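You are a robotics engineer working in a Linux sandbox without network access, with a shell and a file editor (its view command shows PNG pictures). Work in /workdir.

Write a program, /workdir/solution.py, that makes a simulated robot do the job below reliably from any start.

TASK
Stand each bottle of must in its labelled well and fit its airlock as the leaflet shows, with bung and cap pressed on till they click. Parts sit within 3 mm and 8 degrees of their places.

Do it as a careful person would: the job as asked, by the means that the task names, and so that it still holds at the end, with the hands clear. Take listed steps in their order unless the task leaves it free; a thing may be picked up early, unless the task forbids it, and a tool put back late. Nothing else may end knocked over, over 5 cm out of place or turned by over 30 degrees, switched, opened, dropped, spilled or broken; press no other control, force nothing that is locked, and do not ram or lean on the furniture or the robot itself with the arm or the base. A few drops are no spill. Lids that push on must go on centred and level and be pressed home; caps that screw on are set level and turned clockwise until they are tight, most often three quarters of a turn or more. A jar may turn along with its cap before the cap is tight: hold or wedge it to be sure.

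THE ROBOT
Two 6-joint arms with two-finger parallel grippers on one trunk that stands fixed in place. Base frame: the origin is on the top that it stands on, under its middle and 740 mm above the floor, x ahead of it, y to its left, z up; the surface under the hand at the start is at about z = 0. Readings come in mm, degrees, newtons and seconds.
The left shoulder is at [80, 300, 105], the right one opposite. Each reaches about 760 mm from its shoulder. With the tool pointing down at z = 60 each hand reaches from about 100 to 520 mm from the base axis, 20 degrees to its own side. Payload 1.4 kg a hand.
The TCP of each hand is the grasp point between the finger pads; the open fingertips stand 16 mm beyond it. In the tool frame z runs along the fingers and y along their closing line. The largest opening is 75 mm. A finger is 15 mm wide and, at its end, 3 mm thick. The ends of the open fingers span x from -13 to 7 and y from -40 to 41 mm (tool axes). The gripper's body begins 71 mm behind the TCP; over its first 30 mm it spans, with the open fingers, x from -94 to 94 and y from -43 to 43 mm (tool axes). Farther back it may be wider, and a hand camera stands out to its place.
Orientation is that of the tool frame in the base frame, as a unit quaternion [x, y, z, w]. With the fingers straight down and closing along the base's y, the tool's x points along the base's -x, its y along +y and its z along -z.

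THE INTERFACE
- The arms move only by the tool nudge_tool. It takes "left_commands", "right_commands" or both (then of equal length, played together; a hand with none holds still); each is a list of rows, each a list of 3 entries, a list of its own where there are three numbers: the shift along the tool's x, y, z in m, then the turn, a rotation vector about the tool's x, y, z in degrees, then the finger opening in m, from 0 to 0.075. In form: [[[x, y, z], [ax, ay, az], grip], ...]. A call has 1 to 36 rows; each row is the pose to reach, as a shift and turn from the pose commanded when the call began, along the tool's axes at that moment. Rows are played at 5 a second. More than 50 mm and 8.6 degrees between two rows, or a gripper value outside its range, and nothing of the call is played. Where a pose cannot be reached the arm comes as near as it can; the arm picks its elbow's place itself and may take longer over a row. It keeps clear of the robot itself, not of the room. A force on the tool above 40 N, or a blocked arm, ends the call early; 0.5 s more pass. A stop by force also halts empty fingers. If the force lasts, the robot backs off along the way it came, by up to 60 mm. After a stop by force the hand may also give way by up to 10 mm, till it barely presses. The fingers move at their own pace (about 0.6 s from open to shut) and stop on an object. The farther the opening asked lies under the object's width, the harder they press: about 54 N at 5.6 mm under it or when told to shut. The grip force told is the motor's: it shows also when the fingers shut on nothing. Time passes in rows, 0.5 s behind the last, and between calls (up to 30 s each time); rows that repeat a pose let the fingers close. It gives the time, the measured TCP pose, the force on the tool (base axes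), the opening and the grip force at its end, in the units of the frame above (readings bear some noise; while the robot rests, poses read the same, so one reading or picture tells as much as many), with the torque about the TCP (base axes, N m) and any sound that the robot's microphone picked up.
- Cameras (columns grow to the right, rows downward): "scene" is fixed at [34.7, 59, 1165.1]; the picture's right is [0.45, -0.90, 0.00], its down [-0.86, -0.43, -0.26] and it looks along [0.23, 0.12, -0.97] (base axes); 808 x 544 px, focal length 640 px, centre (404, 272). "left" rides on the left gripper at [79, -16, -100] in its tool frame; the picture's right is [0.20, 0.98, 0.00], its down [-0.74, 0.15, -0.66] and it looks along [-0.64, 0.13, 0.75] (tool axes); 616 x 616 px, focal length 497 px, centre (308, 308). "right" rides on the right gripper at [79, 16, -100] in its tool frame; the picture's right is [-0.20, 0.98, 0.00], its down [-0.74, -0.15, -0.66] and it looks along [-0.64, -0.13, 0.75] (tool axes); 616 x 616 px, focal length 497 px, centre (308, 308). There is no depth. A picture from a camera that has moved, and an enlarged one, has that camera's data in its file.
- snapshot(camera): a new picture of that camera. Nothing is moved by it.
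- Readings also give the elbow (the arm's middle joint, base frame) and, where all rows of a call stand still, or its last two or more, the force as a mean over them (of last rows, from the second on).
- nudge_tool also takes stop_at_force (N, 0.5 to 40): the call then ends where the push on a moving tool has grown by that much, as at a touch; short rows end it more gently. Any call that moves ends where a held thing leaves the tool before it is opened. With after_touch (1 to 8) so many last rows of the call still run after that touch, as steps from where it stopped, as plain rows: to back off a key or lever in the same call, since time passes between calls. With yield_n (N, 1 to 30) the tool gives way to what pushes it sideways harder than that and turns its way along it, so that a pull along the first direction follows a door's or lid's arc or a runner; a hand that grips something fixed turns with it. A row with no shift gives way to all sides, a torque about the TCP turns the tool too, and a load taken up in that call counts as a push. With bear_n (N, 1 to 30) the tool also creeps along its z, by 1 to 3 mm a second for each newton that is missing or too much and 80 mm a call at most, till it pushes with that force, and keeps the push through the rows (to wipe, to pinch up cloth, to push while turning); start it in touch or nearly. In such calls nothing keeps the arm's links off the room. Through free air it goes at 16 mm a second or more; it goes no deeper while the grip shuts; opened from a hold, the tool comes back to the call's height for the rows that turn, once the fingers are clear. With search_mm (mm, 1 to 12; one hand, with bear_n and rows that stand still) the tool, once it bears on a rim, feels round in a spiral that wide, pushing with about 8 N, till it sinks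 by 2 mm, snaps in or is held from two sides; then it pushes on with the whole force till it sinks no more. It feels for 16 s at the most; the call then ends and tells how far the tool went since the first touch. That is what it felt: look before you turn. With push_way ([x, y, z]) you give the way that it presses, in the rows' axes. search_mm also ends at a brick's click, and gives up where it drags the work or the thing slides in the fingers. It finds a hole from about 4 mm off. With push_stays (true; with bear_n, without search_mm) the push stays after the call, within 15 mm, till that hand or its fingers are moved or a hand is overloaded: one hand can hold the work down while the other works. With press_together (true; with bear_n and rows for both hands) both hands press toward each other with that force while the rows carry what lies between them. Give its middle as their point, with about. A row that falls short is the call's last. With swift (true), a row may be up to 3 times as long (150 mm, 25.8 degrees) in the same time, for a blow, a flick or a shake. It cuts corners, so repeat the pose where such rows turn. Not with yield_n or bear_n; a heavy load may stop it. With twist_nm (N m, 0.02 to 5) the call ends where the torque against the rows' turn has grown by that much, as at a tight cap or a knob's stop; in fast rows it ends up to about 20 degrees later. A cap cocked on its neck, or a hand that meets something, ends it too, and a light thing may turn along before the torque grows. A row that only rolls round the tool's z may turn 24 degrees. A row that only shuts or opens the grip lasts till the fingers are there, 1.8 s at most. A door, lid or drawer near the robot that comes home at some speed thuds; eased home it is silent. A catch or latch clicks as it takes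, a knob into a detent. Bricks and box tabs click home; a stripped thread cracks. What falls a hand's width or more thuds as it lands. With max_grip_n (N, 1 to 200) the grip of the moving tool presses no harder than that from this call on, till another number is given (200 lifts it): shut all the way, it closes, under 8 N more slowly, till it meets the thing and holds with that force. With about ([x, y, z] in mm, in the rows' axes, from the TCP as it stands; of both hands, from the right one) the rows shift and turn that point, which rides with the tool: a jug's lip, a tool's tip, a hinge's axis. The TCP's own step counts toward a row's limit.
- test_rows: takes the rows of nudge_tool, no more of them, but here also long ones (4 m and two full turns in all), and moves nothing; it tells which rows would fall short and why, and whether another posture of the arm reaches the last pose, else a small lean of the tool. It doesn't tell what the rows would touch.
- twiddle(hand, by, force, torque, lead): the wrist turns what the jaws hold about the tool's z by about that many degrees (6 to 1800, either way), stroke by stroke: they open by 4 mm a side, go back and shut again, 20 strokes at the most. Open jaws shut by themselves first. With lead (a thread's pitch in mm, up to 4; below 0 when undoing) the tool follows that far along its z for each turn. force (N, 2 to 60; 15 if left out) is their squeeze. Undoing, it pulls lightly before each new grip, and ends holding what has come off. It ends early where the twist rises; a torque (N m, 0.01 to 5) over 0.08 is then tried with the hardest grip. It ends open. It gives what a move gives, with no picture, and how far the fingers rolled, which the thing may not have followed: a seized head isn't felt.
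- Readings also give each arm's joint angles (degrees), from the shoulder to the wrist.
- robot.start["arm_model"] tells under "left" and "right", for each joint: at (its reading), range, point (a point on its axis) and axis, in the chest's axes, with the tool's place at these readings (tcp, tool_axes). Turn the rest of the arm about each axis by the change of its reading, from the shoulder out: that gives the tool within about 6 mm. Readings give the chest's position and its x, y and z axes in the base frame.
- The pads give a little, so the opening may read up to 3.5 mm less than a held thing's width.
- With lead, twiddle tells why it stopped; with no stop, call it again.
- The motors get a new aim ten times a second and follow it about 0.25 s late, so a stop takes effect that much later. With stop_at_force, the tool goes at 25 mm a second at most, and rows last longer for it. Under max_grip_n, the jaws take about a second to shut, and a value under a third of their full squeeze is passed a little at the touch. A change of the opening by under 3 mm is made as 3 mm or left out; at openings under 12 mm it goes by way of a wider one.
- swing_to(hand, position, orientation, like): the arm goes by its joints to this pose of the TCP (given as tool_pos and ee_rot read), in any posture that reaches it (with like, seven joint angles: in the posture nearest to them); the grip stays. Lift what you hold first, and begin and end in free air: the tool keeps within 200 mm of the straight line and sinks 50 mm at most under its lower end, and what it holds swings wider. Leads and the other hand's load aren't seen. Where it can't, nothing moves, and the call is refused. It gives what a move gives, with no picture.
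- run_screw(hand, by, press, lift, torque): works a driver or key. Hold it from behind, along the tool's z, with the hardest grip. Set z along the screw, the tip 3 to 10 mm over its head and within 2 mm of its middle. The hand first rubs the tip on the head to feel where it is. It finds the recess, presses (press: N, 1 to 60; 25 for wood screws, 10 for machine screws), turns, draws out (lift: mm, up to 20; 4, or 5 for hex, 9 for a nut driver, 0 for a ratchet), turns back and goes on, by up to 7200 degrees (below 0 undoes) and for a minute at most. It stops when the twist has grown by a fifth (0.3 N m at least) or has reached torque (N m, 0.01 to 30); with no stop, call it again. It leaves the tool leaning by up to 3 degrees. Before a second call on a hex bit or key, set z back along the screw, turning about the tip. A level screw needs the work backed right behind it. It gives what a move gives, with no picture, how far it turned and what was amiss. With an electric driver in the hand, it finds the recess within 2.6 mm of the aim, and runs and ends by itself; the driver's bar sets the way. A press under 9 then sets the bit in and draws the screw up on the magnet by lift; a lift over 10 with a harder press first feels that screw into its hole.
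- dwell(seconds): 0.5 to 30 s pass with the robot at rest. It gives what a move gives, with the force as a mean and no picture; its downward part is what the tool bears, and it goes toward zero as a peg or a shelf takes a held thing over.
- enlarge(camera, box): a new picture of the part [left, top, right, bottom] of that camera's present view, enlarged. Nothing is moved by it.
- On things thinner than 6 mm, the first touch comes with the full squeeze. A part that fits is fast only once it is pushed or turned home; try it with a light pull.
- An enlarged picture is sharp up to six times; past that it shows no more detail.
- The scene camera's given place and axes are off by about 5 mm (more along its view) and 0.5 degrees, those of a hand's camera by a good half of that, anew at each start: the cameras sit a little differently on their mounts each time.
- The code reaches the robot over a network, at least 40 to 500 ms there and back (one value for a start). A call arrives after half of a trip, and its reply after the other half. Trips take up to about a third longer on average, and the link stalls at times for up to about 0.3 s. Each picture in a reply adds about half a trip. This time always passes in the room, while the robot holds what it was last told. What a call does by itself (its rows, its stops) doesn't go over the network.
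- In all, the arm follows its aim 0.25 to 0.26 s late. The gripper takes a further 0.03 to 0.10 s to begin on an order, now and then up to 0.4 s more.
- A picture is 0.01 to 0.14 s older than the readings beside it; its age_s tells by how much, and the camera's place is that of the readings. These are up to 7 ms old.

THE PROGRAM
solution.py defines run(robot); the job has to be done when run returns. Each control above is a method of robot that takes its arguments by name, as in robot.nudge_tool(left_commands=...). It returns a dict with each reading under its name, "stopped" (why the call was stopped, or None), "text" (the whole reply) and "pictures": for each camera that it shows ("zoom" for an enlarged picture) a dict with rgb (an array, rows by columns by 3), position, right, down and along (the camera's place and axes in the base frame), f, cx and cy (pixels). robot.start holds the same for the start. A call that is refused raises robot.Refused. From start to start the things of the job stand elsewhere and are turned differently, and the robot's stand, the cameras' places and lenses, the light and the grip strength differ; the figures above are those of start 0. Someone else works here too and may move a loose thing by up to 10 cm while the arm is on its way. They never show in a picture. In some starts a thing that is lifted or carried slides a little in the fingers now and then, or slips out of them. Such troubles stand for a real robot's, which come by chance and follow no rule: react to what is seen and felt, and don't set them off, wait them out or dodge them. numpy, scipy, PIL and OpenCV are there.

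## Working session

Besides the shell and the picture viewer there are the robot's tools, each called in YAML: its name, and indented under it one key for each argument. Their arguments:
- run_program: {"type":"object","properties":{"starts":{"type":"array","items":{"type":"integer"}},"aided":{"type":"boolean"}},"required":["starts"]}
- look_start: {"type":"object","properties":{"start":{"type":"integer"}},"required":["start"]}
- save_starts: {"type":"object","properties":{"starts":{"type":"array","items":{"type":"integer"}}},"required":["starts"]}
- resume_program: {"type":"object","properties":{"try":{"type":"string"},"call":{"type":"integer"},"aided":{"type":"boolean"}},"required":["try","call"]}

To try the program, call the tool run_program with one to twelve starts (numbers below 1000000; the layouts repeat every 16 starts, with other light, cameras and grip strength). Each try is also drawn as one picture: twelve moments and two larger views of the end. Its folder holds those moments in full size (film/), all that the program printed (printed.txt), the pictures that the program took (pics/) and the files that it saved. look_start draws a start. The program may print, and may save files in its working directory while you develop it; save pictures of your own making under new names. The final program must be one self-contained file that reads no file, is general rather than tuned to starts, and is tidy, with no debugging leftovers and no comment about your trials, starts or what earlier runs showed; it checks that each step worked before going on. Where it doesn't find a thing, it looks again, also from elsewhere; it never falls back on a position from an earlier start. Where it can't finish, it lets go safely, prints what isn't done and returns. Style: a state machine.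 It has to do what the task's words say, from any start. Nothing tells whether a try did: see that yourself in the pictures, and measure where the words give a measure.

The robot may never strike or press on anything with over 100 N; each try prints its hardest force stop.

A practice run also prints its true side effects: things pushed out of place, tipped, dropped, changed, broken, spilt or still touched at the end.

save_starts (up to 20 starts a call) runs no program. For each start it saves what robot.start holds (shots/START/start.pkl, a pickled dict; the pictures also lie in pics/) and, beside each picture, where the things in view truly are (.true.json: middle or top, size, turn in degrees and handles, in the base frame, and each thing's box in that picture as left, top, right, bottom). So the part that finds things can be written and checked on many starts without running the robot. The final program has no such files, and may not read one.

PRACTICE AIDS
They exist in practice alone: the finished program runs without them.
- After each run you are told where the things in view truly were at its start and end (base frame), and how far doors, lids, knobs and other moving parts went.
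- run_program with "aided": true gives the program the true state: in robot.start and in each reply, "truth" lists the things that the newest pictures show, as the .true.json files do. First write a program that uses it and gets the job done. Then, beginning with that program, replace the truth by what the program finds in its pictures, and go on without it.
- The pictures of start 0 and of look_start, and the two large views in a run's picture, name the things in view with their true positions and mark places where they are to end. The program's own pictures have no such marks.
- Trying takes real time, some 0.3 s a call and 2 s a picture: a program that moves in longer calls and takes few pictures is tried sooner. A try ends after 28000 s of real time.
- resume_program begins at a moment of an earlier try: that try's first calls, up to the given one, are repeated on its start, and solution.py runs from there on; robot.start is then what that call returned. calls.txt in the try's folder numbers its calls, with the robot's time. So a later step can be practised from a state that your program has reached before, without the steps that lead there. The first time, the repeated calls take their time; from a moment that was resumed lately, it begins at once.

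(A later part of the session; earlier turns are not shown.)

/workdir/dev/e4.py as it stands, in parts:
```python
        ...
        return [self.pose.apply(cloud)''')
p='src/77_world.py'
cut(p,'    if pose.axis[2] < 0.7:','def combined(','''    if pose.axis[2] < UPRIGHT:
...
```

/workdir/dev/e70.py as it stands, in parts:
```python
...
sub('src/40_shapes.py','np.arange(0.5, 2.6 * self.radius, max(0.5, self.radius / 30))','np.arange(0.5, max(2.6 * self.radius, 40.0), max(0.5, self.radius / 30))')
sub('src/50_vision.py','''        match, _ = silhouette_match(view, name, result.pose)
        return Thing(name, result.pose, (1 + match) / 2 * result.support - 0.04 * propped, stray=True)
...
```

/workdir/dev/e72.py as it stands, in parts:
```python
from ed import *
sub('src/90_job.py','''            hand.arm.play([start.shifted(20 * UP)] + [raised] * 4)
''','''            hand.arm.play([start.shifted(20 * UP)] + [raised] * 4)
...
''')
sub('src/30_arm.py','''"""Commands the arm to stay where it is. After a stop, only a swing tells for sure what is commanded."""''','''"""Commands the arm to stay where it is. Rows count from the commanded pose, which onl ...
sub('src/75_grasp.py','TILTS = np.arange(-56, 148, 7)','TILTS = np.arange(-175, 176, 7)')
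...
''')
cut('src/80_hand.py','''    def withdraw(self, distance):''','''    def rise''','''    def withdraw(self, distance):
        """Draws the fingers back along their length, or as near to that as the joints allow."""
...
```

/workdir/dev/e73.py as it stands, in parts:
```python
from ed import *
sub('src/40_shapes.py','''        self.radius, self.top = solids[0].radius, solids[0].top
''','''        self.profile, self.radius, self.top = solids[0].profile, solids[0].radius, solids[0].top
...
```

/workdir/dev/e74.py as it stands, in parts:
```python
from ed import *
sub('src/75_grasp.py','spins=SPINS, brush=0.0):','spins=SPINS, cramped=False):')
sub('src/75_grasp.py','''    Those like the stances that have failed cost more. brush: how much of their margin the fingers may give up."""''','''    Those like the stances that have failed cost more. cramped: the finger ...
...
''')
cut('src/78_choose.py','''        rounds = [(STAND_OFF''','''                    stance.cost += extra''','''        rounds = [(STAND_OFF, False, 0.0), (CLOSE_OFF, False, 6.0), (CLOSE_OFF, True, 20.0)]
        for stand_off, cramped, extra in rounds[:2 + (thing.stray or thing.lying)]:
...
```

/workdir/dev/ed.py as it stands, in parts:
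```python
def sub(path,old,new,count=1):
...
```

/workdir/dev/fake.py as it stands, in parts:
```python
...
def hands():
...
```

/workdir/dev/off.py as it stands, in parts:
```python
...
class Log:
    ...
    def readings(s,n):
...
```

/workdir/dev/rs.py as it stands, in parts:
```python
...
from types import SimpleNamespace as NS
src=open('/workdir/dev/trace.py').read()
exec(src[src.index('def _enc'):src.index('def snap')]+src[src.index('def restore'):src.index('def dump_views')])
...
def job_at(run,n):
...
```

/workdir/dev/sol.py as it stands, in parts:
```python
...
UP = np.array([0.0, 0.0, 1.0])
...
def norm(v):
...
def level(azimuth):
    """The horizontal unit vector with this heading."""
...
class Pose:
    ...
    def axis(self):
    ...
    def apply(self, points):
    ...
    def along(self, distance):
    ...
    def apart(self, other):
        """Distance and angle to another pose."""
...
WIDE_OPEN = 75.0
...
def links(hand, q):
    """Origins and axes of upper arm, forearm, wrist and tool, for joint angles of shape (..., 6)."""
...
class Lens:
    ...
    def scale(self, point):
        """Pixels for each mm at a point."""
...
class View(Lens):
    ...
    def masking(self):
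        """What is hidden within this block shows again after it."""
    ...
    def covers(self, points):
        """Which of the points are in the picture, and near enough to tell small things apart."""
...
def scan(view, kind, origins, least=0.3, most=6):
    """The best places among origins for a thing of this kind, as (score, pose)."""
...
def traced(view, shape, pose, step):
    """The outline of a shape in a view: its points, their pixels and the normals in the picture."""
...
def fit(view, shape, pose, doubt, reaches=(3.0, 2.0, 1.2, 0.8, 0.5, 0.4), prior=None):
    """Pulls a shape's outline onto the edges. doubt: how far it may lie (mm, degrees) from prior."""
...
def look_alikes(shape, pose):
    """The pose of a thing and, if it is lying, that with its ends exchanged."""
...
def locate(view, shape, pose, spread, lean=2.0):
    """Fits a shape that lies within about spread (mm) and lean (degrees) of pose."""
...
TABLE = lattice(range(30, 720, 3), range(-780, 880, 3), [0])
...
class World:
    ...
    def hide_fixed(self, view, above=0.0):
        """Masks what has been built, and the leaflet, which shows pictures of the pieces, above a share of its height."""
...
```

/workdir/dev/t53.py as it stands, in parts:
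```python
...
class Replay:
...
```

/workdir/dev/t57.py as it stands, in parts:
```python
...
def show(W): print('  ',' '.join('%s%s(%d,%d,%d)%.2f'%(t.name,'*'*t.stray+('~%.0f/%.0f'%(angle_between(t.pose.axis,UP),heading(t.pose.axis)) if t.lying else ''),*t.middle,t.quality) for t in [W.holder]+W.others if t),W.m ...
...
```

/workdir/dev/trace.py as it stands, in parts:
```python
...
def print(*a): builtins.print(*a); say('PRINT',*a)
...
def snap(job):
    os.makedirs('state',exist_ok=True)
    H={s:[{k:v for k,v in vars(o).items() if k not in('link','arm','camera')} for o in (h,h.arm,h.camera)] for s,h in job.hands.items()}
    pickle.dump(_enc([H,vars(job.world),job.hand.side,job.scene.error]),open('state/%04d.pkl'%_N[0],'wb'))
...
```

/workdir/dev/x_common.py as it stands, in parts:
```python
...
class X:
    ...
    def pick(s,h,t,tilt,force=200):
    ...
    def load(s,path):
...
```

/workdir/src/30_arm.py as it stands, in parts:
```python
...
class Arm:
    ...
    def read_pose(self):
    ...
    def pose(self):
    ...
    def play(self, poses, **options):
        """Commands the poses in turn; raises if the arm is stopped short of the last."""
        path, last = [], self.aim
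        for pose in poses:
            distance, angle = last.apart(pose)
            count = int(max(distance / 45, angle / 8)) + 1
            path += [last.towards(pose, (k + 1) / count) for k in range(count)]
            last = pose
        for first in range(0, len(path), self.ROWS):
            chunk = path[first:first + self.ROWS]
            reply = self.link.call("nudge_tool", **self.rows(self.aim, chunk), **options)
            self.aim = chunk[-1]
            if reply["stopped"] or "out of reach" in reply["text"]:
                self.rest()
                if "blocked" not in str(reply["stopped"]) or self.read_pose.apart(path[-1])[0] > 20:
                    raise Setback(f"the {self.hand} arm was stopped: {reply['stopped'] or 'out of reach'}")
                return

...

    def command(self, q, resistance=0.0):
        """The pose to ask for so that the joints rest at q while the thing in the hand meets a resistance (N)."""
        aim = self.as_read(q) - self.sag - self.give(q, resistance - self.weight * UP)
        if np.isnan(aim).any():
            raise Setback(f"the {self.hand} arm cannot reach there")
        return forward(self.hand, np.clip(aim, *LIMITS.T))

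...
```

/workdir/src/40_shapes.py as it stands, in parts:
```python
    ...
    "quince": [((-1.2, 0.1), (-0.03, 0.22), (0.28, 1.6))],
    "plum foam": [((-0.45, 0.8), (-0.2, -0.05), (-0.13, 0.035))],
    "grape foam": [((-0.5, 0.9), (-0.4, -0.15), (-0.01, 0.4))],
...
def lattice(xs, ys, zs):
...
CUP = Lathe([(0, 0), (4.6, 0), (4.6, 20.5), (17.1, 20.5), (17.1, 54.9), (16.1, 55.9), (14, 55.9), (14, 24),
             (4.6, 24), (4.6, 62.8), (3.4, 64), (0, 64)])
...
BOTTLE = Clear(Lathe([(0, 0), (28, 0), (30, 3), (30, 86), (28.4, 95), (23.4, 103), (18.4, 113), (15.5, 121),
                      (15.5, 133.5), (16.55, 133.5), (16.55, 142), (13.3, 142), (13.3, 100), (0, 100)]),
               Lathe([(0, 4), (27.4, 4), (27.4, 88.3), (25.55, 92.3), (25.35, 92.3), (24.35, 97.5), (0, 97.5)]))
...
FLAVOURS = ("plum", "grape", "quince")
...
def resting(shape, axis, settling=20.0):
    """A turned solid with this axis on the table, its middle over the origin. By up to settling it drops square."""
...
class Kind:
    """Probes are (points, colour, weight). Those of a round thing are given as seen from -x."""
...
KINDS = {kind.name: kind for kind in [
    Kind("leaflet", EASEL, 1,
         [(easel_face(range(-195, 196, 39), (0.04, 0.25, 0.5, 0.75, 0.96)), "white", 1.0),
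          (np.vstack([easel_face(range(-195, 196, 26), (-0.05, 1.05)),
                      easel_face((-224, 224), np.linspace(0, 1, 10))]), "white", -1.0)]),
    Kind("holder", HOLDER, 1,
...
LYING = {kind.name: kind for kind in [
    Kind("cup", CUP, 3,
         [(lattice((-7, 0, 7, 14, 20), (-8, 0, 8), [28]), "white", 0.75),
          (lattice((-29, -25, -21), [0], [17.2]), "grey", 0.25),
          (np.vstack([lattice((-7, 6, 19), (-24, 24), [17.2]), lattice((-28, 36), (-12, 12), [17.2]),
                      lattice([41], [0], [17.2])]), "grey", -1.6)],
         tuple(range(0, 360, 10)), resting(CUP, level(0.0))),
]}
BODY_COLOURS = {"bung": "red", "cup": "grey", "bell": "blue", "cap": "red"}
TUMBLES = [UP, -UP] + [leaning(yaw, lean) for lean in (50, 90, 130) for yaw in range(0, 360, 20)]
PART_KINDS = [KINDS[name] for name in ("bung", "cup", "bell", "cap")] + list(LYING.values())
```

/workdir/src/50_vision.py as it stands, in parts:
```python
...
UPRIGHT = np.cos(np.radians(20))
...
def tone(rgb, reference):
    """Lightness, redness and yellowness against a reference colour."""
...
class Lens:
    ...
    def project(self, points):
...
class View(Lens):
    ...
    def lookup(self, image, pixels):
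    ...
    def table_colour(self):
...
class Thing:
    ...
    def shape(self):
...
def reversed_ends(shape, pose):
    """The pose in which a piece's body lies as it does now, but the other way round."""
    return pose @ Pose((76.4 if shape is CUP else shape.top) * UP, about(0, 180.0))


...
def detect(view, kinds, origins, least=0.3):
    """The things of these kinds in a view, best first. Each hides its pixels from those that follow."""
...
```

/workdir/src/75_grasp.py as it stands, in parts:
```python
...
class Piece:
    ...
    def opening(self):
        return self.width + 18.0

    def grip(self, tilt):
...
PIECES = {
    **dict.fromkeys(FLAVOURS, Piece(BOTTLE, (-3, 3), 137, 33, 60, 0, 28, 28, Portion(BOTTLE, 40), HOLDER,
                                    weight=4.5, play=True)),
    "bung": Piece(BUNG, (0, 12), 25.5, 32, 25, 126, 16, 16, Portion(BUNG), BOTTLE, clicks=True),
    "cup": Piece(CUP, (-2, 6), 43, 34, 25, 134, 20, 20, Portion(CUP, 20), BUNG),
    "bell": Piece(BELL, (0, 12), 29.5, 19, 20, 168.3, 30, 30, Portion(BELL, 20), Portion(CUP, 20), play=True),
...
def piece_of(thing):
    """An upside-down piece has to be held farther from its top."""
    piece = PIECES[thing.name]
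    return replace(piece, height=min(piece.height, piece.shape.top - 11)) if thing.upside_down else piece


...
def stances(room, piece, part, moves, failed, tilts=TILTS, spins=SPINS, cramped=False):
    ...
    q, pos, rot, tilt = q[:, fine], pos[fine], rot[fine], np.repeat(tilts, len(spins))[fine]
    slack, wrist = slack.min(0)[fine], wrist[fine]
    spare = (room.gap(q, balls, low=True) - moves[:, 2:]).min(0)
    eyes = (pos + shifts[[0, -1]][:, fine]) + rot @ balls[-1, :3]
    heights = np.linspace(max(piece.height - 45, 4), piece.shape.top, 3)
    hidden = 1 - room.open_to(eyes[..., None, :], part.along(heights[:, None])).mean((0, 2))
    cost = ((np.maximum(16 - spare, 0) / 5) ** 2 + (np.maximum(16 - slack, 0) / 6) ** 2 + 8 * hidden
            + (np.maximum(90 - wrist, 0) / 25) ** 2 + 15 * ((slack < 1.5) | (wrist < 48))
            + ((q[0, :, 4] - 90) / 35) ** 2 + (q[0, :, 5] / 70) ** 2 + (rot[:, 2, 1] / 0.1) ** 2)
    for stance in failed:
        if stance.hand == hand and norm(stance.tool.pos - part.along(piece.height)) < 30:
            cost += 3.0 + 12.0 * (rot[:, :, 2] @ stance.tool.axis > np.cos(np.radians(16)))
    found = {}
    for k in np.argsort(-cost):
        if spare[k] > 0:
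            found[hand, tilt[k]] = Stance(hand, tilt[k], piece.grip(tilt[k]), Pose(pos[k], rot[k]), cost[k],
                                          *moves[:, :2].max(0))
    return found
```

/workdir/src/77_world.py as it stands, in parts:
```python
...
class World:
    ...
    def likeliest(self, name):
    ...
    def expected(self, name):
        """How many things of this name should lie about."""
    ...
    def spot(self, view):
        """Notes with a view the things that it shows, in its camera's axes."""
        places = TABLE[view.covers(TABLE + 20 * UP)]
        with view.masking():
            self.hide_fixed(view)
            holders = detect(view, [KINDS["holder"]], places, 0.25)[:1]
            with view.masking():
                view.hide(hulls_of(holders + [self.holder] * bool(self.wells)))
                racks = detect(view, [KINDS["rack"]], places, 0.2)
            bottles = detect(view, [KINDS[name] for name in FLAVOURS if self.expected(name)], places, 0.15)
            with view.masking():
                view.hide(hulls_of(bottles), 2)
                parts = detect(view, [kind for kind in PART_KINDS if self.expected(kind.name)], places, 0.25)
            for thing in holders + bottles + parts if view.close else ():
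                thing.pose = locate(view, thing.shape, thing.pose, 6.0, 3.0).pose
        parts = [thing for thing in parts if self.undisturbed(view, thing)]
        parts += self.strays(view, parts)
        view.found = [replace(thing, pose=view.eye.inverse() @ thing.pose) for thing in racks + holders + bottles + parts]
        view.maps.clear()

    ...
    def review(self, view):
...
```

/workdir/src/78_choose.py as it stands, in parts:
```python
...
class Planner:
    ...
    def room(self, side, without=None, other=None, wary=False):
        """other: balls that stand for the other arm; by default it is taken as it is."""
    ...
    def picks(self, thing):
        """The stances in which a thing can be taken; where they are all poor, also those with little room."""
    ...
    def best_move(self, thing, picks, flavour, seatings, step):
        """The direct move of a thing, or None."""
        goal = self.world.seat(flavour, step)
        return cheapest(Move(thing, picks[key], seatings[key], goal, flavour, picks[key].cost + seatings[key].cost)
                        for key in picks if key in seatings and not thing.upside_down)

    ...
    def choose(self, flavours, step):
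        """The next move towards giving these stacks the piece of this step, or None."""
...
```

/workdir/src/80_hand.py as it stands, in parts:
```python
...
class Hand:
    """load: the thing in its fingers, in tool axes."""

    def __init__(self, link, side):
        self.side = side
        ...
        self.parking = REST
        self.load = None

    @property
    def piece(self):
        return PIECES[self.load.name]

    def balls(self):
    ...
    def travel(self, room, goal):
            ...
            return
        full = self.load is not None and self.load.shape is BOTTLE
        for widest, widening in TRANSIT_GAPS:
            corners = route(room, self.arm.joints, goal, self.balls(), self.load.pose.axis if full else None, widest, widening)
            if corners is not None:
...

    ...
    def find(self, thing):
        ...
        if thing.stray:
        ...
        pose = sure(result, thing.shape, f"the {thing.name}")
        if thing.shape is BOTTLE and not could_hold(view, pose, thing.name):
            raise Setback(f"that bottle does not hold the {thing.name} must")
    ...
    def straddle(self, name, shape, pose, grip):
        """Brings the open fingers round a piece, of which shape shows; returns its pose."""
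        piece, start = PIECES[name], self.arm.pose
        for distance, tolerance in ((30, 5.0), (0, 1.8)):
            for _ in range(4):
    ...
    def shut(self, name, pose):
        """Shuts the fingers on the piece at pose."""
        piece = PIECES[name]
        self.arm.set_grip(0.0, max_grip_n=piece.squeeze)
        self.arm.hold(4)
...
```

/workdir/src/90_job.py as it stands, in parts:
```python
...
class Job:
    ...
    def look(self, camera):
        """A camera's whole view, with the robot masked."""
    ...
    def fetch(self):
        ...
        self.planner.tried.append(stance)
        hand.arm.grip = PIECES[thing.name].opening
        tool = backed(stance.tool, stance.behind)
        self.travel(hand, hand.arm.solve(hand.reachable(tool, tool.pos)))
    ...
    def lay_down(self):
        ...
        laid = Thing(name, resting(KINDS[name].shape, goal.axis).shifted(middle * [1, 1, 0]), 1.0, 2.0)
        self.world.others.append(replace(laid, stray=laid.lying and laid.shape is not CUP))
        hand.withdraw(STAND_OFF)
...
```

View /tmp/a.png

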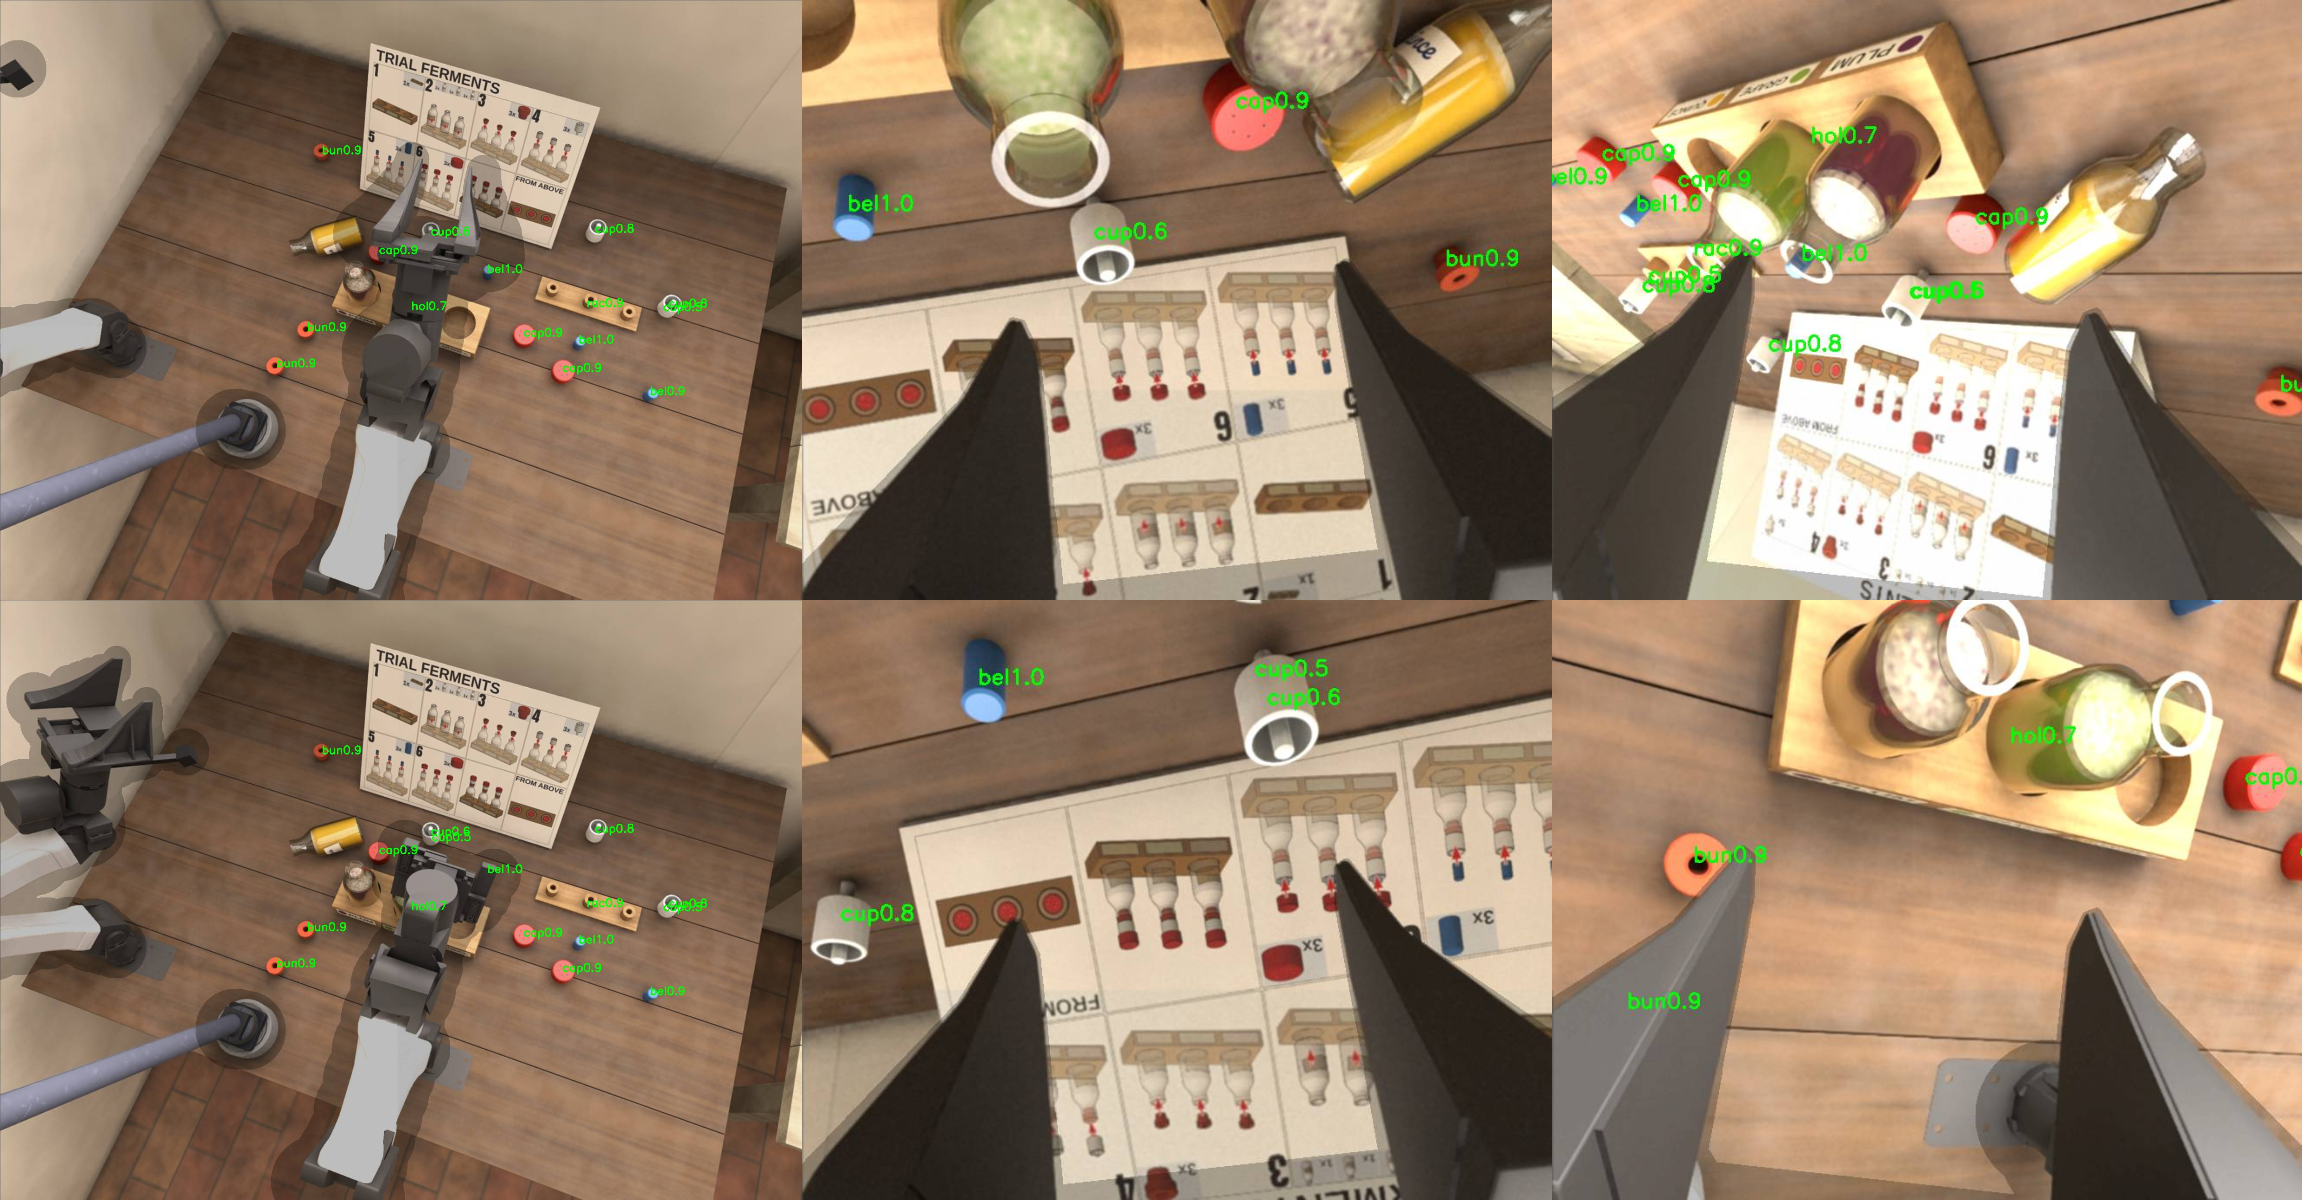

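```bash
cd /workdir && export OMP_NUM_THREADS=1 OPENBLAS_NUM_THREADS=1; cp -r src src_bak_050; cat dev/x10.py; cat dev/t53.py | head -30; cat dev/rs.py | head -30; cat > dev/e75.py <<'E'
from ed import *
sub('src/30_arm.py','''    def command(self, q, resistance=0.0):''','''    def compliance(self, q):
        """About how far (mm) the tool sinks under each newton, for joint angles of any leading shape."""
        *joints, (tcp, _) = links(self.hand, q)
        return sum(np.radians(norm((tcp - origin)[..., :2])) ** 2 / stiffness
                   for (origin, _), stiffness in zip(joints, self.STIFFNESS[1:]))

    def command(self, q, resistance=0.0):''')
sub('src/30_arm.py','''                if "blocked" not in str(reply["stopped"]) or self.read_pose.apart(path[-1])[0] > 20:
''','''                short = self.read_pose.apart(path[-1])[0] - self.weight * self.compliance(self.joints)
                if "blocked" not in str(reply["stopped"]) or short > 20:
''')
sub('src/75_grasp.py','''        return self.width + 18.0
''','''        return min(self.width + 18.0, WIDE_OPEN)
''')
sub('src/75_grasp.py','''    """An upside-down piece has to be held farther from its top."""
    piece = PIECES[thing.name]
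''','''    """A lying bottle has to be held by its body, and an upside-down piece farther from its top."""
    piece = PIECES[thing.name]
    if thing.lying and piece.shape is BOTTLE:
        return replace(piece, height=72, width=60)
''')
sub('src/75_grasp.py','''(rot[:, 2, 1] / 0.1) ** 2)
''','''(rot[:, 2, 1] / 0.1) ** 2
            + (np.maximum(piece.weight * room.arm.compliance(q[0]) - 38, 0) / 3) ** 2)
''')
sub('src/78_choose.py','''if key in seatings and not thing.upside_down)''','''if key in seatings and piece_of(thing) is PIECES[thing.name])''')
sub('src/80_hand.py','''    """load: the thing in its fingers, in tool axes."""
''','''    """load: the thing in its fingers, in tool axes; piece: how it holds that thing, or is about to."""
''')
sub('src/80_hand.py','''        self.load = None

    @property
    def piece(self):
        return PIECES[self.load.name]
''','''        self.load = self.piece = None
''')
sub('src/80_hand.py','''        full = self.load is not None and self.load.shape is BOTTLE
''','''        full = self.load is not None and self.load.shape is BOTTLE
        upright = self.load.pose.axis if full and (self.arm.pose @ self.load.pose).axis[2] > UPRIGHT else None
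''')
sub('src/80_hand.py','''self.balls(), self.load.pose.axis if full else None, widest''','''self.balls(), upright, widest''')
sub('src/80_hand.py','''        if thing.shape is BOTTLE and not could_hold''','''        if thing.shape is BOTTLE and not thing.lying and not could_hold''')
sub('src/80_hand.py','''        piece, start = PIECES[name], self.arm.pose
''','''        piece, start = self.piece, self.arm.pose
''')
sub('src/80_hand.py','''        """Shuts the fingers on the piece at pose."""
        piece = PIECES[name]
''','''        """Shuts the fingers on the piece at pose."""
        piece = self.piece
''')
sub('src/90_job.py','''        hand.arm.grip = PIECES[thing.name].opening
''','''        hand.piece = piece_of(thing)
        hand.arm.grip = hand.piece.opening
''')
sub('src/90_job.py','''stray=laid.lying and laid.shape is not CUP''','''stray=laid.lying and name not in LYING''')
sub('src/50_vision.py','''(76.4 if shape is CUP else shape.top) * UP''','''{CUP: 76.4, BOTTLE: 96.0}.get(shape, shape.top) * UP''')
sub('src/40_shapes.py','''    "plum foam":''','''    "lit plum": [((-1.5, 0.1), (0.08, 0.9), (-0.7, -0.02))],
    "lit grape": [((-1.3, 0.9), (-0.7, -0.09), (0.15, 1.8))],
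    "lit quince": [((-1.2, 1.0), (-0.07, 0.25), (0.3, 1.8))],
    "plum foam":''')
sub('src/40_shapes.py','''         tuple(range(0, 360, 10)), resting(CUP, level(0.0))),
''','''         tuple(range(0, 360, 10)), resting(CUP, level(0.0))),
    *[Kind(flavour, BOTTLE, 1,
           [(lattice(range(-58, 15, 12), (-17, 0, 17), [30]), f"lit {flavour}", 1.3),
            (np.vstack([lattice(range(-58, 15, 18), (-42, 42), [30]), lattice((-88, 46), (-17, 0, 17), [30])]),
             f"lit {flavour}", -1.3)],
           tuple(range(0, 180, 8)), resting(BOTTLE, level(0.0))) for flavour in FLAVOURS],
''')
sub('src/40_shapes.py','''for name in ("bung", "cup", "bell", "cap")] + list(LYING.values())''','''for name in ("bung", "cup", "bell", "cap")] + [LYING["cup"]]''')
sub('src/77_world.py','''            bottles = detect(view, [KINDS[name] for name in FLAVOURS if self.expected(name)], places, 0.15)
''','''            kinds = [KINDS[name] for name in FLAVOURS] + [LYING[name] for name in FLAVOURS if name in self.fallen]
            bottles = detect(view, [kind for kind in kinds if self.expected(kind.name)], places, 0.15)
''')
sub('dev/trace.py',"('link','arm','camera')","('link','arm','camera','piece')")
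E
cd dev && python3 e75.py && cd .. && python3 dev/build.py devlog.py trace.py x6.py; cat > dev/t73.py <<'E'
from t57 import *
import sys
job,L=job_at('050_start94',236); W=job.world; print(W.fallen)
v=look(job,L,237); t0=time.time(); W.review(v); print(time.time()-t0); show(W)
t=W.likeliest('quince')[0]; print(t.pose.pos,t.pose.axis)
px=v.project(t.pose.apply(lattice((-15,0,15),(-17,0,17),range(10,90,20)))); print(np.percentile(tone(v.lookup(v.rgb,px),v.table_colour()),[10,50,90],axis=0))
P=job.planner
f=lambda d:' '.join('%s%d:%.0f'%(k[0][0],k[1],s.cost) for k,s in sorted(d.items()))
print(f(P.picks(t))); t0=time.time(); m=P.choose(['quince'],0); print(m and (m.pick.hand,m.pick.tilt,m.cost,m.put.cost,m.flavour,m.goal.pos,m.goal.axis),time.time()-t0)
E
python3 dev/t73.py; python3 dev/t61.py 050_start89 178 grape grape 0 | tail -3 | cut -c1-300
```

```text
DUMP=False; KEEP_PICS=True
_rnd=[None]; _todo={}
_tr=Hand.travel
def _travel(self,room,goal):
    n=self.load and self.load.name
    if _rnd[0] is None:
        _rnd[0]=np.random.default_rng(int(abs(self.arm.reading('tool_pos')[0])*1000)%9973)
        for k in ('bung','bell','cap'): _todo[k]=int(_rnd[0].integers(0,3))
    if n in _todo and abs(goal-self.arm.joints).max()>10:
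        _todo[n]-=1
        if _todo[n]<0:
            del _todo[n]
            for widest,widening in TRANSIT_GAPS:
                c=route(room,self.arm.joints,goal,self.balls(),None,widest,widening)
                if c is not None: break
            rows=timed(c,6.0); k=max(2,int(len(rows)*_rnd[0].uniform(0.1,0.8)))
            self.arm.follow(rows[:k]); g=self.arm.grip; self.arm.set_grip(self.piece.width+8); self.arm.hold(3); self.arm.set_grip(g); self.arm.hold(3)
            say('DROPPED',n,self.arm.pose.pos.round()); raise Setback('practice drop of the '+n)
    return _tr(self,room,goal)
Hand.travel=_travel
from rs import *
class Replay:
    def __init__(s,L,n): s.L,s.n=L,n
    def picture(s,camera,box=None): s.n+=1; return s.L.pic(s.n-1)
def scene_view(L,n,err):
    c=SceneCamera(Replay(L,n)); c.error=err; return c.survey()
if __name__=='__main__':
    job,_=job_at('042_start66',70); L=Log('045_start66'); v=scene_view(L,6,job.scene.error)
    for col in ('red','blue','white'):
        n,lab,st,cen=cv2.connectedComponentsWithStats((v.likeness(col)>.5).astype(np.uint8))
        for k in range(1,n):
            ray=v.eye.rot@np.append((cen[k]-v.centre)/v.focal,1); p=v.eye.pos+ray*(14-v.eye.pos[2])/ray[2]
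            a=st[k,4]/v.scale(p)**2
            if 200<a<3000 and 100<p[0]<560 and -330<p[1]<100: print(col,p.round(),round(a))
    px=v.project([[480,100,0],[100,-330,0]]).astype(int)
    im=np.clip(v.rgb[px[0,1]:px[1,1],px[0,0]:px[1,0],::-1]*1.2,0,255).astype(np.uint8); sheet([im],1,900)
# a Job rebuilt offline from a try's saved state and readings
from off import *
from types import SimpleNamespace as NS
src=open('/workdir/dev/trace.py').read()
exec(src[src.index('def _enc'):src.index('def snap')]+src[src.index('def restore'):src.index('def dump_views')])
ST=pickle.load(open('/workdir/shots/0/start.pkl','rb'))
def job_at(run,n):
    L=Log(run); robot=NS(start=ST,Refused=KeyError,snapshot=lambda camera:ST)
    job=Job(robot); f=max(f for f in glob.glob(L.dir+'/state/*.pkl') if int(f[-8:-4])<=n)
    restore(job,f); job.link.readings=L.readings(n); return job,L
def nearest(job,h):
    a=job.hands[h].body(1); b=job.hands[OTHER[h]].body(1); d=norm(a[:,None,:3]-b[:,:3])-a[:,None,3]-b[:,3]
    i,j=np.unravel_index(d.argmin(),d.shape); return d.min(),i,len(a),a[i],j,b[j]
{'quince'}
2.333521842956543
   holder(313,-202,19)0.70 rack(436,-525,4)0.95 quince~90/-59(414,-12,30)0.37 bung(586,102,14)0.94 bung(125,0,14)0.94 bung(209,-26,14)0.93 cup(584,-498,32)0.83 cup(474,-669,32)0.78 cup(471,-187,32)0.59 cup~90/-90(471,-665,17)0.49 bell(437,-319,16)0.95 bell(354,-527,16)0.95 bell(301,-677,16)0.91 cap(407,-98,12)0.95 cap(292,-513,12)0.95 cap(335,-424,12)0.88 []
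[378.03  48.49  30.  ] [ 0.52 -0.86  0.  ]
[[-0.23 -0.11 -0.05]
 [ 0.34 -0.02  0.33]
 [ 0.67  0.02  0.84]]
l98:7 l105:0 l112:0 l119:0 l126:0 l133:0 l140:0 l147:11 r-112:26 r-105:6 r-98:4 r-91:3 r-84:3 r-77:4 r-70:5 r-63:6 r-56:7 r63:30 r70:10 r77:5 r84:5 r91:5 r98:6 r105:6 r112:8 r119:29
('right', np.int64(-56), np.float64(25.76406283073451), np.float64(4.485454958079467), None, array([450.  , -17.14,   0.  ]), array([0., 0., 1.])) 5.285847425460815
picks r56:14 r63:9 r70:13 r77:20 r84:31 r91:36
seat l14:4 l21:1 l28:0 l35:0 l42:1 l49:2 l56:4 l63:6 l70:6 l77:6 l84:8 l91:10 r21:5 r28:0 r35:0 r42:1 r49:2 r56:4 r63:6 r70:7 r77:8 r84:8 r91:9
('right', np.int64(63), np.float64(14.672816536492597), 'grape', array([301.19,  78.21,  10.  ]), array([0., 0., 1.])) 1.8270947933197021
```

```bash
cd /workdir && export OMP_NUM_THREADS=1 OPENBLAS_NUM_THREADS=1; grep -n "def \|class " dev/off.py; cat > dev/t74.py <<'E'
from t57 import *
import sys
def hand_view(job,L,n,side):
    job.link.readings=L.readings(n); cam=job.hands[side].camera; cam.arm.link.picture=Replay(L,n).picture; return job.look(cam)
def crop(v,poses,mid):
    im=np.clip(v.rgb[...,::-1],0,255).astype(np.uint8).copy()
    c=v.project(mid).astype(int); r=int(110*v.scale(mid)); k=300/r
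    im=cv2.warpAffine(im,np.array([[k,0,300-k*c[0]],[0,k,300-k*c[1]]],float),(600,600))
    for p,col in zip(poses,[(0,255,0),(255,0,255)]):
        for q in traced(v,BOTTLE,p,3)[1]: cv2.circle(im,tuple(((q-c)*k+300).astype(int).tolist()),1,col,-1)
    return im
if __name__=='__main__':
    job,L=job_at('050_start94',236); W=job.world; ims=[]
    for n in (237,250,255,258):
        c,k,r=L.L[n]; print(n,c,k)
        v=look(job,L,n) if k['camera']=='scene' else hand_view(job,L,n,k['camera'])
        places=TABLE[v.covers(TABLE+20*UP)]
        with v.masking():
            W.hide_fixed(v)
            for sc,place in scan(v,LYING['quince'],places)[:1]:
                pose=place@LYING['quince'].rest
                rs=[fit(v,BOTTLE,g,v.doubt) for g in look_alikes(BOTTLE,pose)]; ls=[locate(v,BOTTLE,g,14,8) for g in look_alikes(BOTTLE,pose)]
                print(' score %.2f'%sc,place.pos,[(round(r.support,2),r.pose.along(71).round(),r.pose.axis.round(2)) for r in rs+ls])
                ims.append(crop(v,[r.pose for r in sorted(ls,key=lambda r:-r.support)[:1]],place.pos+30*UP))
    cv2.imwrite('/tmp/a.png',np.hstack(ims))
E
python3 dev/t74.py
```

```text
5:def rd(r,h): return Pose(np.array(r[h+'_tool_pos']),Rotation.from_quat(r[h+'_ee_rot']).as_matrix())
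6:class Log:
7:    def __init__(s,run):
11:    def pic(s,n):
13:    def readings(s,n):
18:    def view(s,n,mount_shift=(0,0,0),tint=None):
24:def draw(v,items,gain=1.2,flip=True):
30:def sheet(ims,cols,size,path='/workdir/v/a.png'):
237 snapshot {'camera': 'scene'}
 score 0.81 [390.  30.   0.] [(np.float64(0.23), array([390.,  27.,  30.]), array([-0.54,  0.84, -0.  ])), (np.float64(0.32), array([415., -12.,  30.]), array([ 0.52, -0.86, -0.  ])), (np.float64(0.68), array([397.,   9.,  29.]), array([-0.59,  0.81, -0.01])), (np.float64(0.64), array([426., -26.,  24.]), array([ 0.58, -0.81,  0.04]))]
250 enlarge {'camera': 'right', 'box': [296, 0, 616, 320]}Traceback (most recent call last):
  File "/workdir/dev/t74.py", line 16, in <module>
    v=look(job,L,n) if k['camera']=='scene' else hand_view(job,L,n,k['camera'])
                                                 ~~~~~~~~~^^^^^^^^^^^^^^^^^^^^^
  File "/workdir/dev/t74.py", line 4, in hand_view
    job.link.readings=L.readings(n); cam=job.hands[side].camera; cam.arm.link.picture=Replay(L,n).picture; return job.look(cam)
                                                                                                                  ~~~~~~~~^^^^^
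  File "/workdir/dev/sol.py", line 2619, in look
    view = camera.survey()
  File "/workdir/dev/sol.py", line 1317, in survey
    return self.view(mosaic(link, self.arm.hand, link.picture(self.arm.hand), (0, 0), size * [1, 0.8], 1.4, boxes))
                     ~~~~~~^^^^^^^^^^^^^^^^^^^^^^^^^^^^^^^^^^^^^^^^^^^^^^^^^^^^^^^^^^^^^^^^^^^^^^^^^^^^^^^^^^^^^^^
  File "/workdir/dev/sol.py", line 1239, in mosaic
    part = laid_out(link.picture(camera, box))
                    ~~~~~~~~~~~~^^^^^^^^^^^^^
  File "/workdir/dev/t53.py", line 4, in picture
    def picture(s,camera,box=None): s.n+=1; return s.L.pic(s.n-1)
                                                   ~~~~~~~^^^^^^^
  File "/workdir/dev/off.py", line 12, in pic
    p=dict(list(s.L[n][2]['pictures'].values())[0]); p['rgb']=cv2.imdecode(p['rgb'],1) if p['rgb'] is not None else cv2.imread(s.files[n])[...,::-1].copy(); return p
           ~~~~~~~~~~~~~~~~~~~~~~~~~~~~~~~~~~~~^^^
IndexError: list index out of range
```

```bash
cd /workdir && export OMP_NUM_THREADS=1 OPENBLAS_NUM_THREADS=1; cat src/60_cameras.py | sed -n 1,125p; sed -i 's/for n in (237,250,255,258)/for n in (237,248,253,259)/' dev/t74.py; sed -n 245,262p runs/050_start94/calls.txt | cut -c1-80
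```

```text
def mosaic(link, camera, whole, low, high, scale, boxes):
    """The part of a whole picture between the pixels low and high, magnified by scale and overlaid with enlarged
    pictures of the boxes. These are sharper and better exposed; they are brought to one brightness."""
    focal, centre = scale * whole["f"], scale * (np.array([whole["cx"], whole["cy"]]) - low)
    size = (scale * (np.array(high) - low)).astype(int).tolist()

    def laid_out(picture):
        share = focal / picture["f"]
        shift = centre - 0.5 - share * np.array(optics(picture)[1])
        return cv2.warpAffine(picture["rgb"].astype(np.float32), np.column_stack([share * np.eye(2), shift]), size,
                              borderValue=[np.nan] * 3)

    rgb = np.nan_to_num(laid_out(whole), nan=100.0)
    for box in boxes:
        part = laid_out(link.picture(camera, box))
        covered = np.isfinite(part).all(2)
        old, new = rgb[covered][::50] + 1, part[covered][::50] + 1
        unclipped = np.maximum(old, new) <= max(np.median(np.maximum(old, new)), 235)
        rgb[covered] = part[covered] * np.median(old[unclipped] / new[unclipped])
    return {**whole, "rgb": rgb, "f": focal, "cx": centre[0], "cy": centre[1]}


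class Fingers:
    """The edges of both open fingers as the hand's camera sees them, in tool axes."""

    OUTER = np.array([[8.2, 1.7, 14.0], [8.8, 6.6, -15.2], [10.2, 21.2, -52.0]])
    INNER = np.array([[6.3, 0.0, 15.0], [-4.0, 0.0, 15.0], [-16.3, -0.2, 0.5], [-44.0, 1.5, -32.0]])
    radius, pivot = 50.0, 0.0

    def __init__(self, opening):
        self.opening = opening

    def both(self, points):
        return [(points + [0, self.opening / 2, 0]) * [1, sign, 1] for sign in (1, -1)]

    def outline(self, eye, step):
        """Tangents run so that the picture's normals point from the fingers into the open."""
        points, tangents = [], []
        for line, sense in ((self.OUTER[:2], 1), (self.INNER, -1)):
            for corners, sign in zip(self.both(line), (sense, -sense)):
                for a, b in zip(corners, corners[1:]):
                    points.append(a + np.linspace(0.08, 0.85, 10)[:, None] * (b - a))
                    tangents.append(np.tile(sign * unit(b - a), (10, 1)))
        return np.vstack(points), np.vstack(tangents)

    def hulls(self):
        tip = np.vstack([self.OUTER[:2], self.INNER[:3], [[-29, 0, -15], [-29, 6.6, -15], [8.8, 0, -15]]])
        root = np.vstack([tip[[1, 5, 6, 7]], lattice((-70, 11), (0, 27), (-62, -72))])
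        return self.both(tip) + self.both(root) + [lattice((-90, 8), (-75, 75), (-58, -90))]


class HandCamera:
    """A hand's camera. Its views are placed by the arm's readings, so what it measures relative to
    the tool is exact even where those are off. error: the arm's zero."""

    LIKELY_ERROR = np.array([0.6, 0.6, 0.6, 3.0, 2.5, 3.0])
    LIKELY_BEND = np.array([0.3, 0.3, 0.3, 0.5, 0.4, 0.4])

    def __init__(self, arm):
        picture = arm.link.picture(arm.hand)
        self.arm, self.error = arm, arm.zero
        self.mount, self.support = arm.read_pose.inverse() @ camera_pose(picture), 0.6
        self.optics = optics(picture)

    def corrected(self, view, error, bend=0.0):
        return correction(self.arm.hand, view.joints, error, bend) @ view.told

    def lens(self, tool):
        return Lens(tool @ self.mount, *self.optics)

    def frame(self, points):
        """The square part of the picture that holds these points."""
        lens = self.lens(self.arm.pose)
        pixels = np.clip(lens.project(points), 0, lens.size)
        side = int(np.clip(np.ptp(pixels, axis=0).max(), lens.size[0] / 6 + 1, lens.size[0]))
        corner = np.clip((pixels.max(0) + pixels.min(0) - side) / 2, 0, lens.size - side).astype(int)
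        return [*corner, *(corner + side)] if side < 0.9 * lens.size[0] else None

    def view(self, picture):
        view = View(picture, self, self.arm.read_pose @ self.mount, self.arm.read_joints)
        view.hide([self.arm.pose.apply(cloud) for cloud in Fingers(self.arm.opening).hulls()], 0.7)
        return view

    def look(self, points=None):
        """A view of these points, or the whole view."""
        return self.view(self.arm.link.picture(self.arm.hand, None if points is None else self.frame(points)))

    def survey(self):
        """The whole view, with the part beyond the fingers taken apart so that they do not set its exposure."""
        link, size = self.arm.link, np.array(self.optics[2])
        side = int(0.52 * size[0])
        boxes = [0, 0, side, side], [size[0] - side, 0, size[0], side]
        return self.view(mosaic(link, self.arm.hand, link.picture(self.arm.hand), (0, 0), size * [1, 0.8], 1.4, boxes))

    def calibrate(self):
        """Finds how the camera sits on its mount from the outline of the open fingers; the best fit counts."""
        view = View(self.arm.link.picture(self.arm.hand), told=self.mount)
        fingers = Fingers(self.arm.opening)
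        points, _, normals = traced(view, fingers, Pose(np.zeros(3)), 1.0)
        local = lattice(np.arange(-8, 8.1, 0.8), np.arange(-8, 8.1, 0.8), np.arange(-18, 18.1, 2))
        shifts = local @ self.mount.rot.T
        pixels = view.project(points + shifts[:, None])
        light = cv2.GaussianBlur(np.log(view.rgb.mean(2) + 20), (0, 0), 2.0)
        contrast = abs(view.lookup(light, pixels + 3 * normals) - view.lookup(light, pixels - 3 * normals))
        guess = Pose(shifts[(np.minimum(contrast, 0.5).mean(1) - 0.0004 * norm(local * [1, 1, 0.5]) ** 2).argmax()])
        result = fit(view, fingers, guess, [3, 3, 3, 0.1, 0.1, 0.1], (1.5, 1.0, 0.7, 0.5))
        if result.support > self.support:
            self.mount, self.support = result.pose.inverse() @ self.mount, result.support


class SceneCamera:
    """The fixed camera. error: how far (mm, degrees) it sits off its told pose, in its own axes."""

    LIKELY_ERROR = np.array([2.5, 2.5, 6.0, 0.27, 0.27, 0.27])

    def __init__(self, link):
        self.link, self.error = link, np.zeros(6)

    def corrected(self, view, error, bend=0.0):
        return view.told @ Pose(error[:3], turn(error[3:]))

    def survey(self):
        """A view of the table with about a pixel for each mm."""
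        whole = self.link.picture("scene")
        lens = Lens(camera_pose(whole), *optics(whole))
245 457.6 s enlarge
246 458.0 s enlarge
247 466.9 s nudge_tool
248 467.1 s snapshot
249 467.4 s enlarge
250 467.7 s enlarge
251 474.6 s nudge_tool
252 481.0 s nudge_tool
253 481.2 s snapshot
254 481.5 s enlarge
255 481.8 s enlarge
256 490.0 s nudge_tool
257 494.0 s nudge_tool
258 494.2 s snapshot
259 494.5 s enlarge
260 494.9 s enlarge
261 495.4 s enlarge
262 495.8 s enlarge
```

```bash
cd /workdir && export OMP_NUM_THREADS=1 OPENBLAS_NUM_THREADS=1; sed -i 's/for n in (237,248,253,259)/for n in (237,248,253,258)/' dev/t74.py; python3 dev/t74.py | sed 's/np.float64//g; s/array//g'
```

```text
237 snapshot {'camera': 'scene'}
 score 0.81 [390.  30.   0.] [((0.23), ([390.,  27.,  30.]), ([-0.54,  0.84, -0.  ])), ((0.32), ([415., -12.,  30.]), ([ 0.52, -0.86, -0.  ])), ((0.68), ([397.,   9.,  29.]), ([-0.59,  0.81, -0.01])), ((0.64), ([426., -26.,  24.]), ([ 0.58, -0.81,  0.04]))]
248 snapshot {'camera': 'right'}
 score 0.96 [414.  36.   0.] [((0.25), ([414.,  36.,  30.]), ([ 0.68,  0.73, -0.01])), ((0.26), ([390.,   8.,  24.]), ([-0.66, -0.75,  0.  ])), ((0.39), ([408.,  27.,  12.]), ([ 0.63,  0.77, -0.03])), ((0.5), ([377., -12.,  20.]), ([-0.69, -0.71,  0.13]))]
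253 snapshot {'camera': 'left'}
 score 0.58 [396.   6.   0.] [((0.38), ([393.,   7.,  33.]), ([-0.71,  0.71,  0.03])), ((0.34), ([427., -26.,  31.]), ([ 0.7 , -0.71, -0.  ])), ((0.72), ([396.,   9.,  29.]), ([-0.59,  0.81, -0.01])), ((0.5), ([426., -32.,  28.]), ([ 0.57, -0.82,  0.07]))]
258 snapshot {'camera': 'scene'}
 score 0.99 [402.  18.   0.] [((0.31), ([402.,  16.,  30.]), ([-0.42,  0.91,  0.  ])), ((0.3), ([421., -26.,  30.]), ([ 0.38, -0.92, -0.  ])), ((0.65), ([398.,   9.,  28.]), ([-0.57,  0.82, -0.03])), ((0.6), ([423., -29.,  30.]), ([ 0.58, -0.81,  0.01]))]
```

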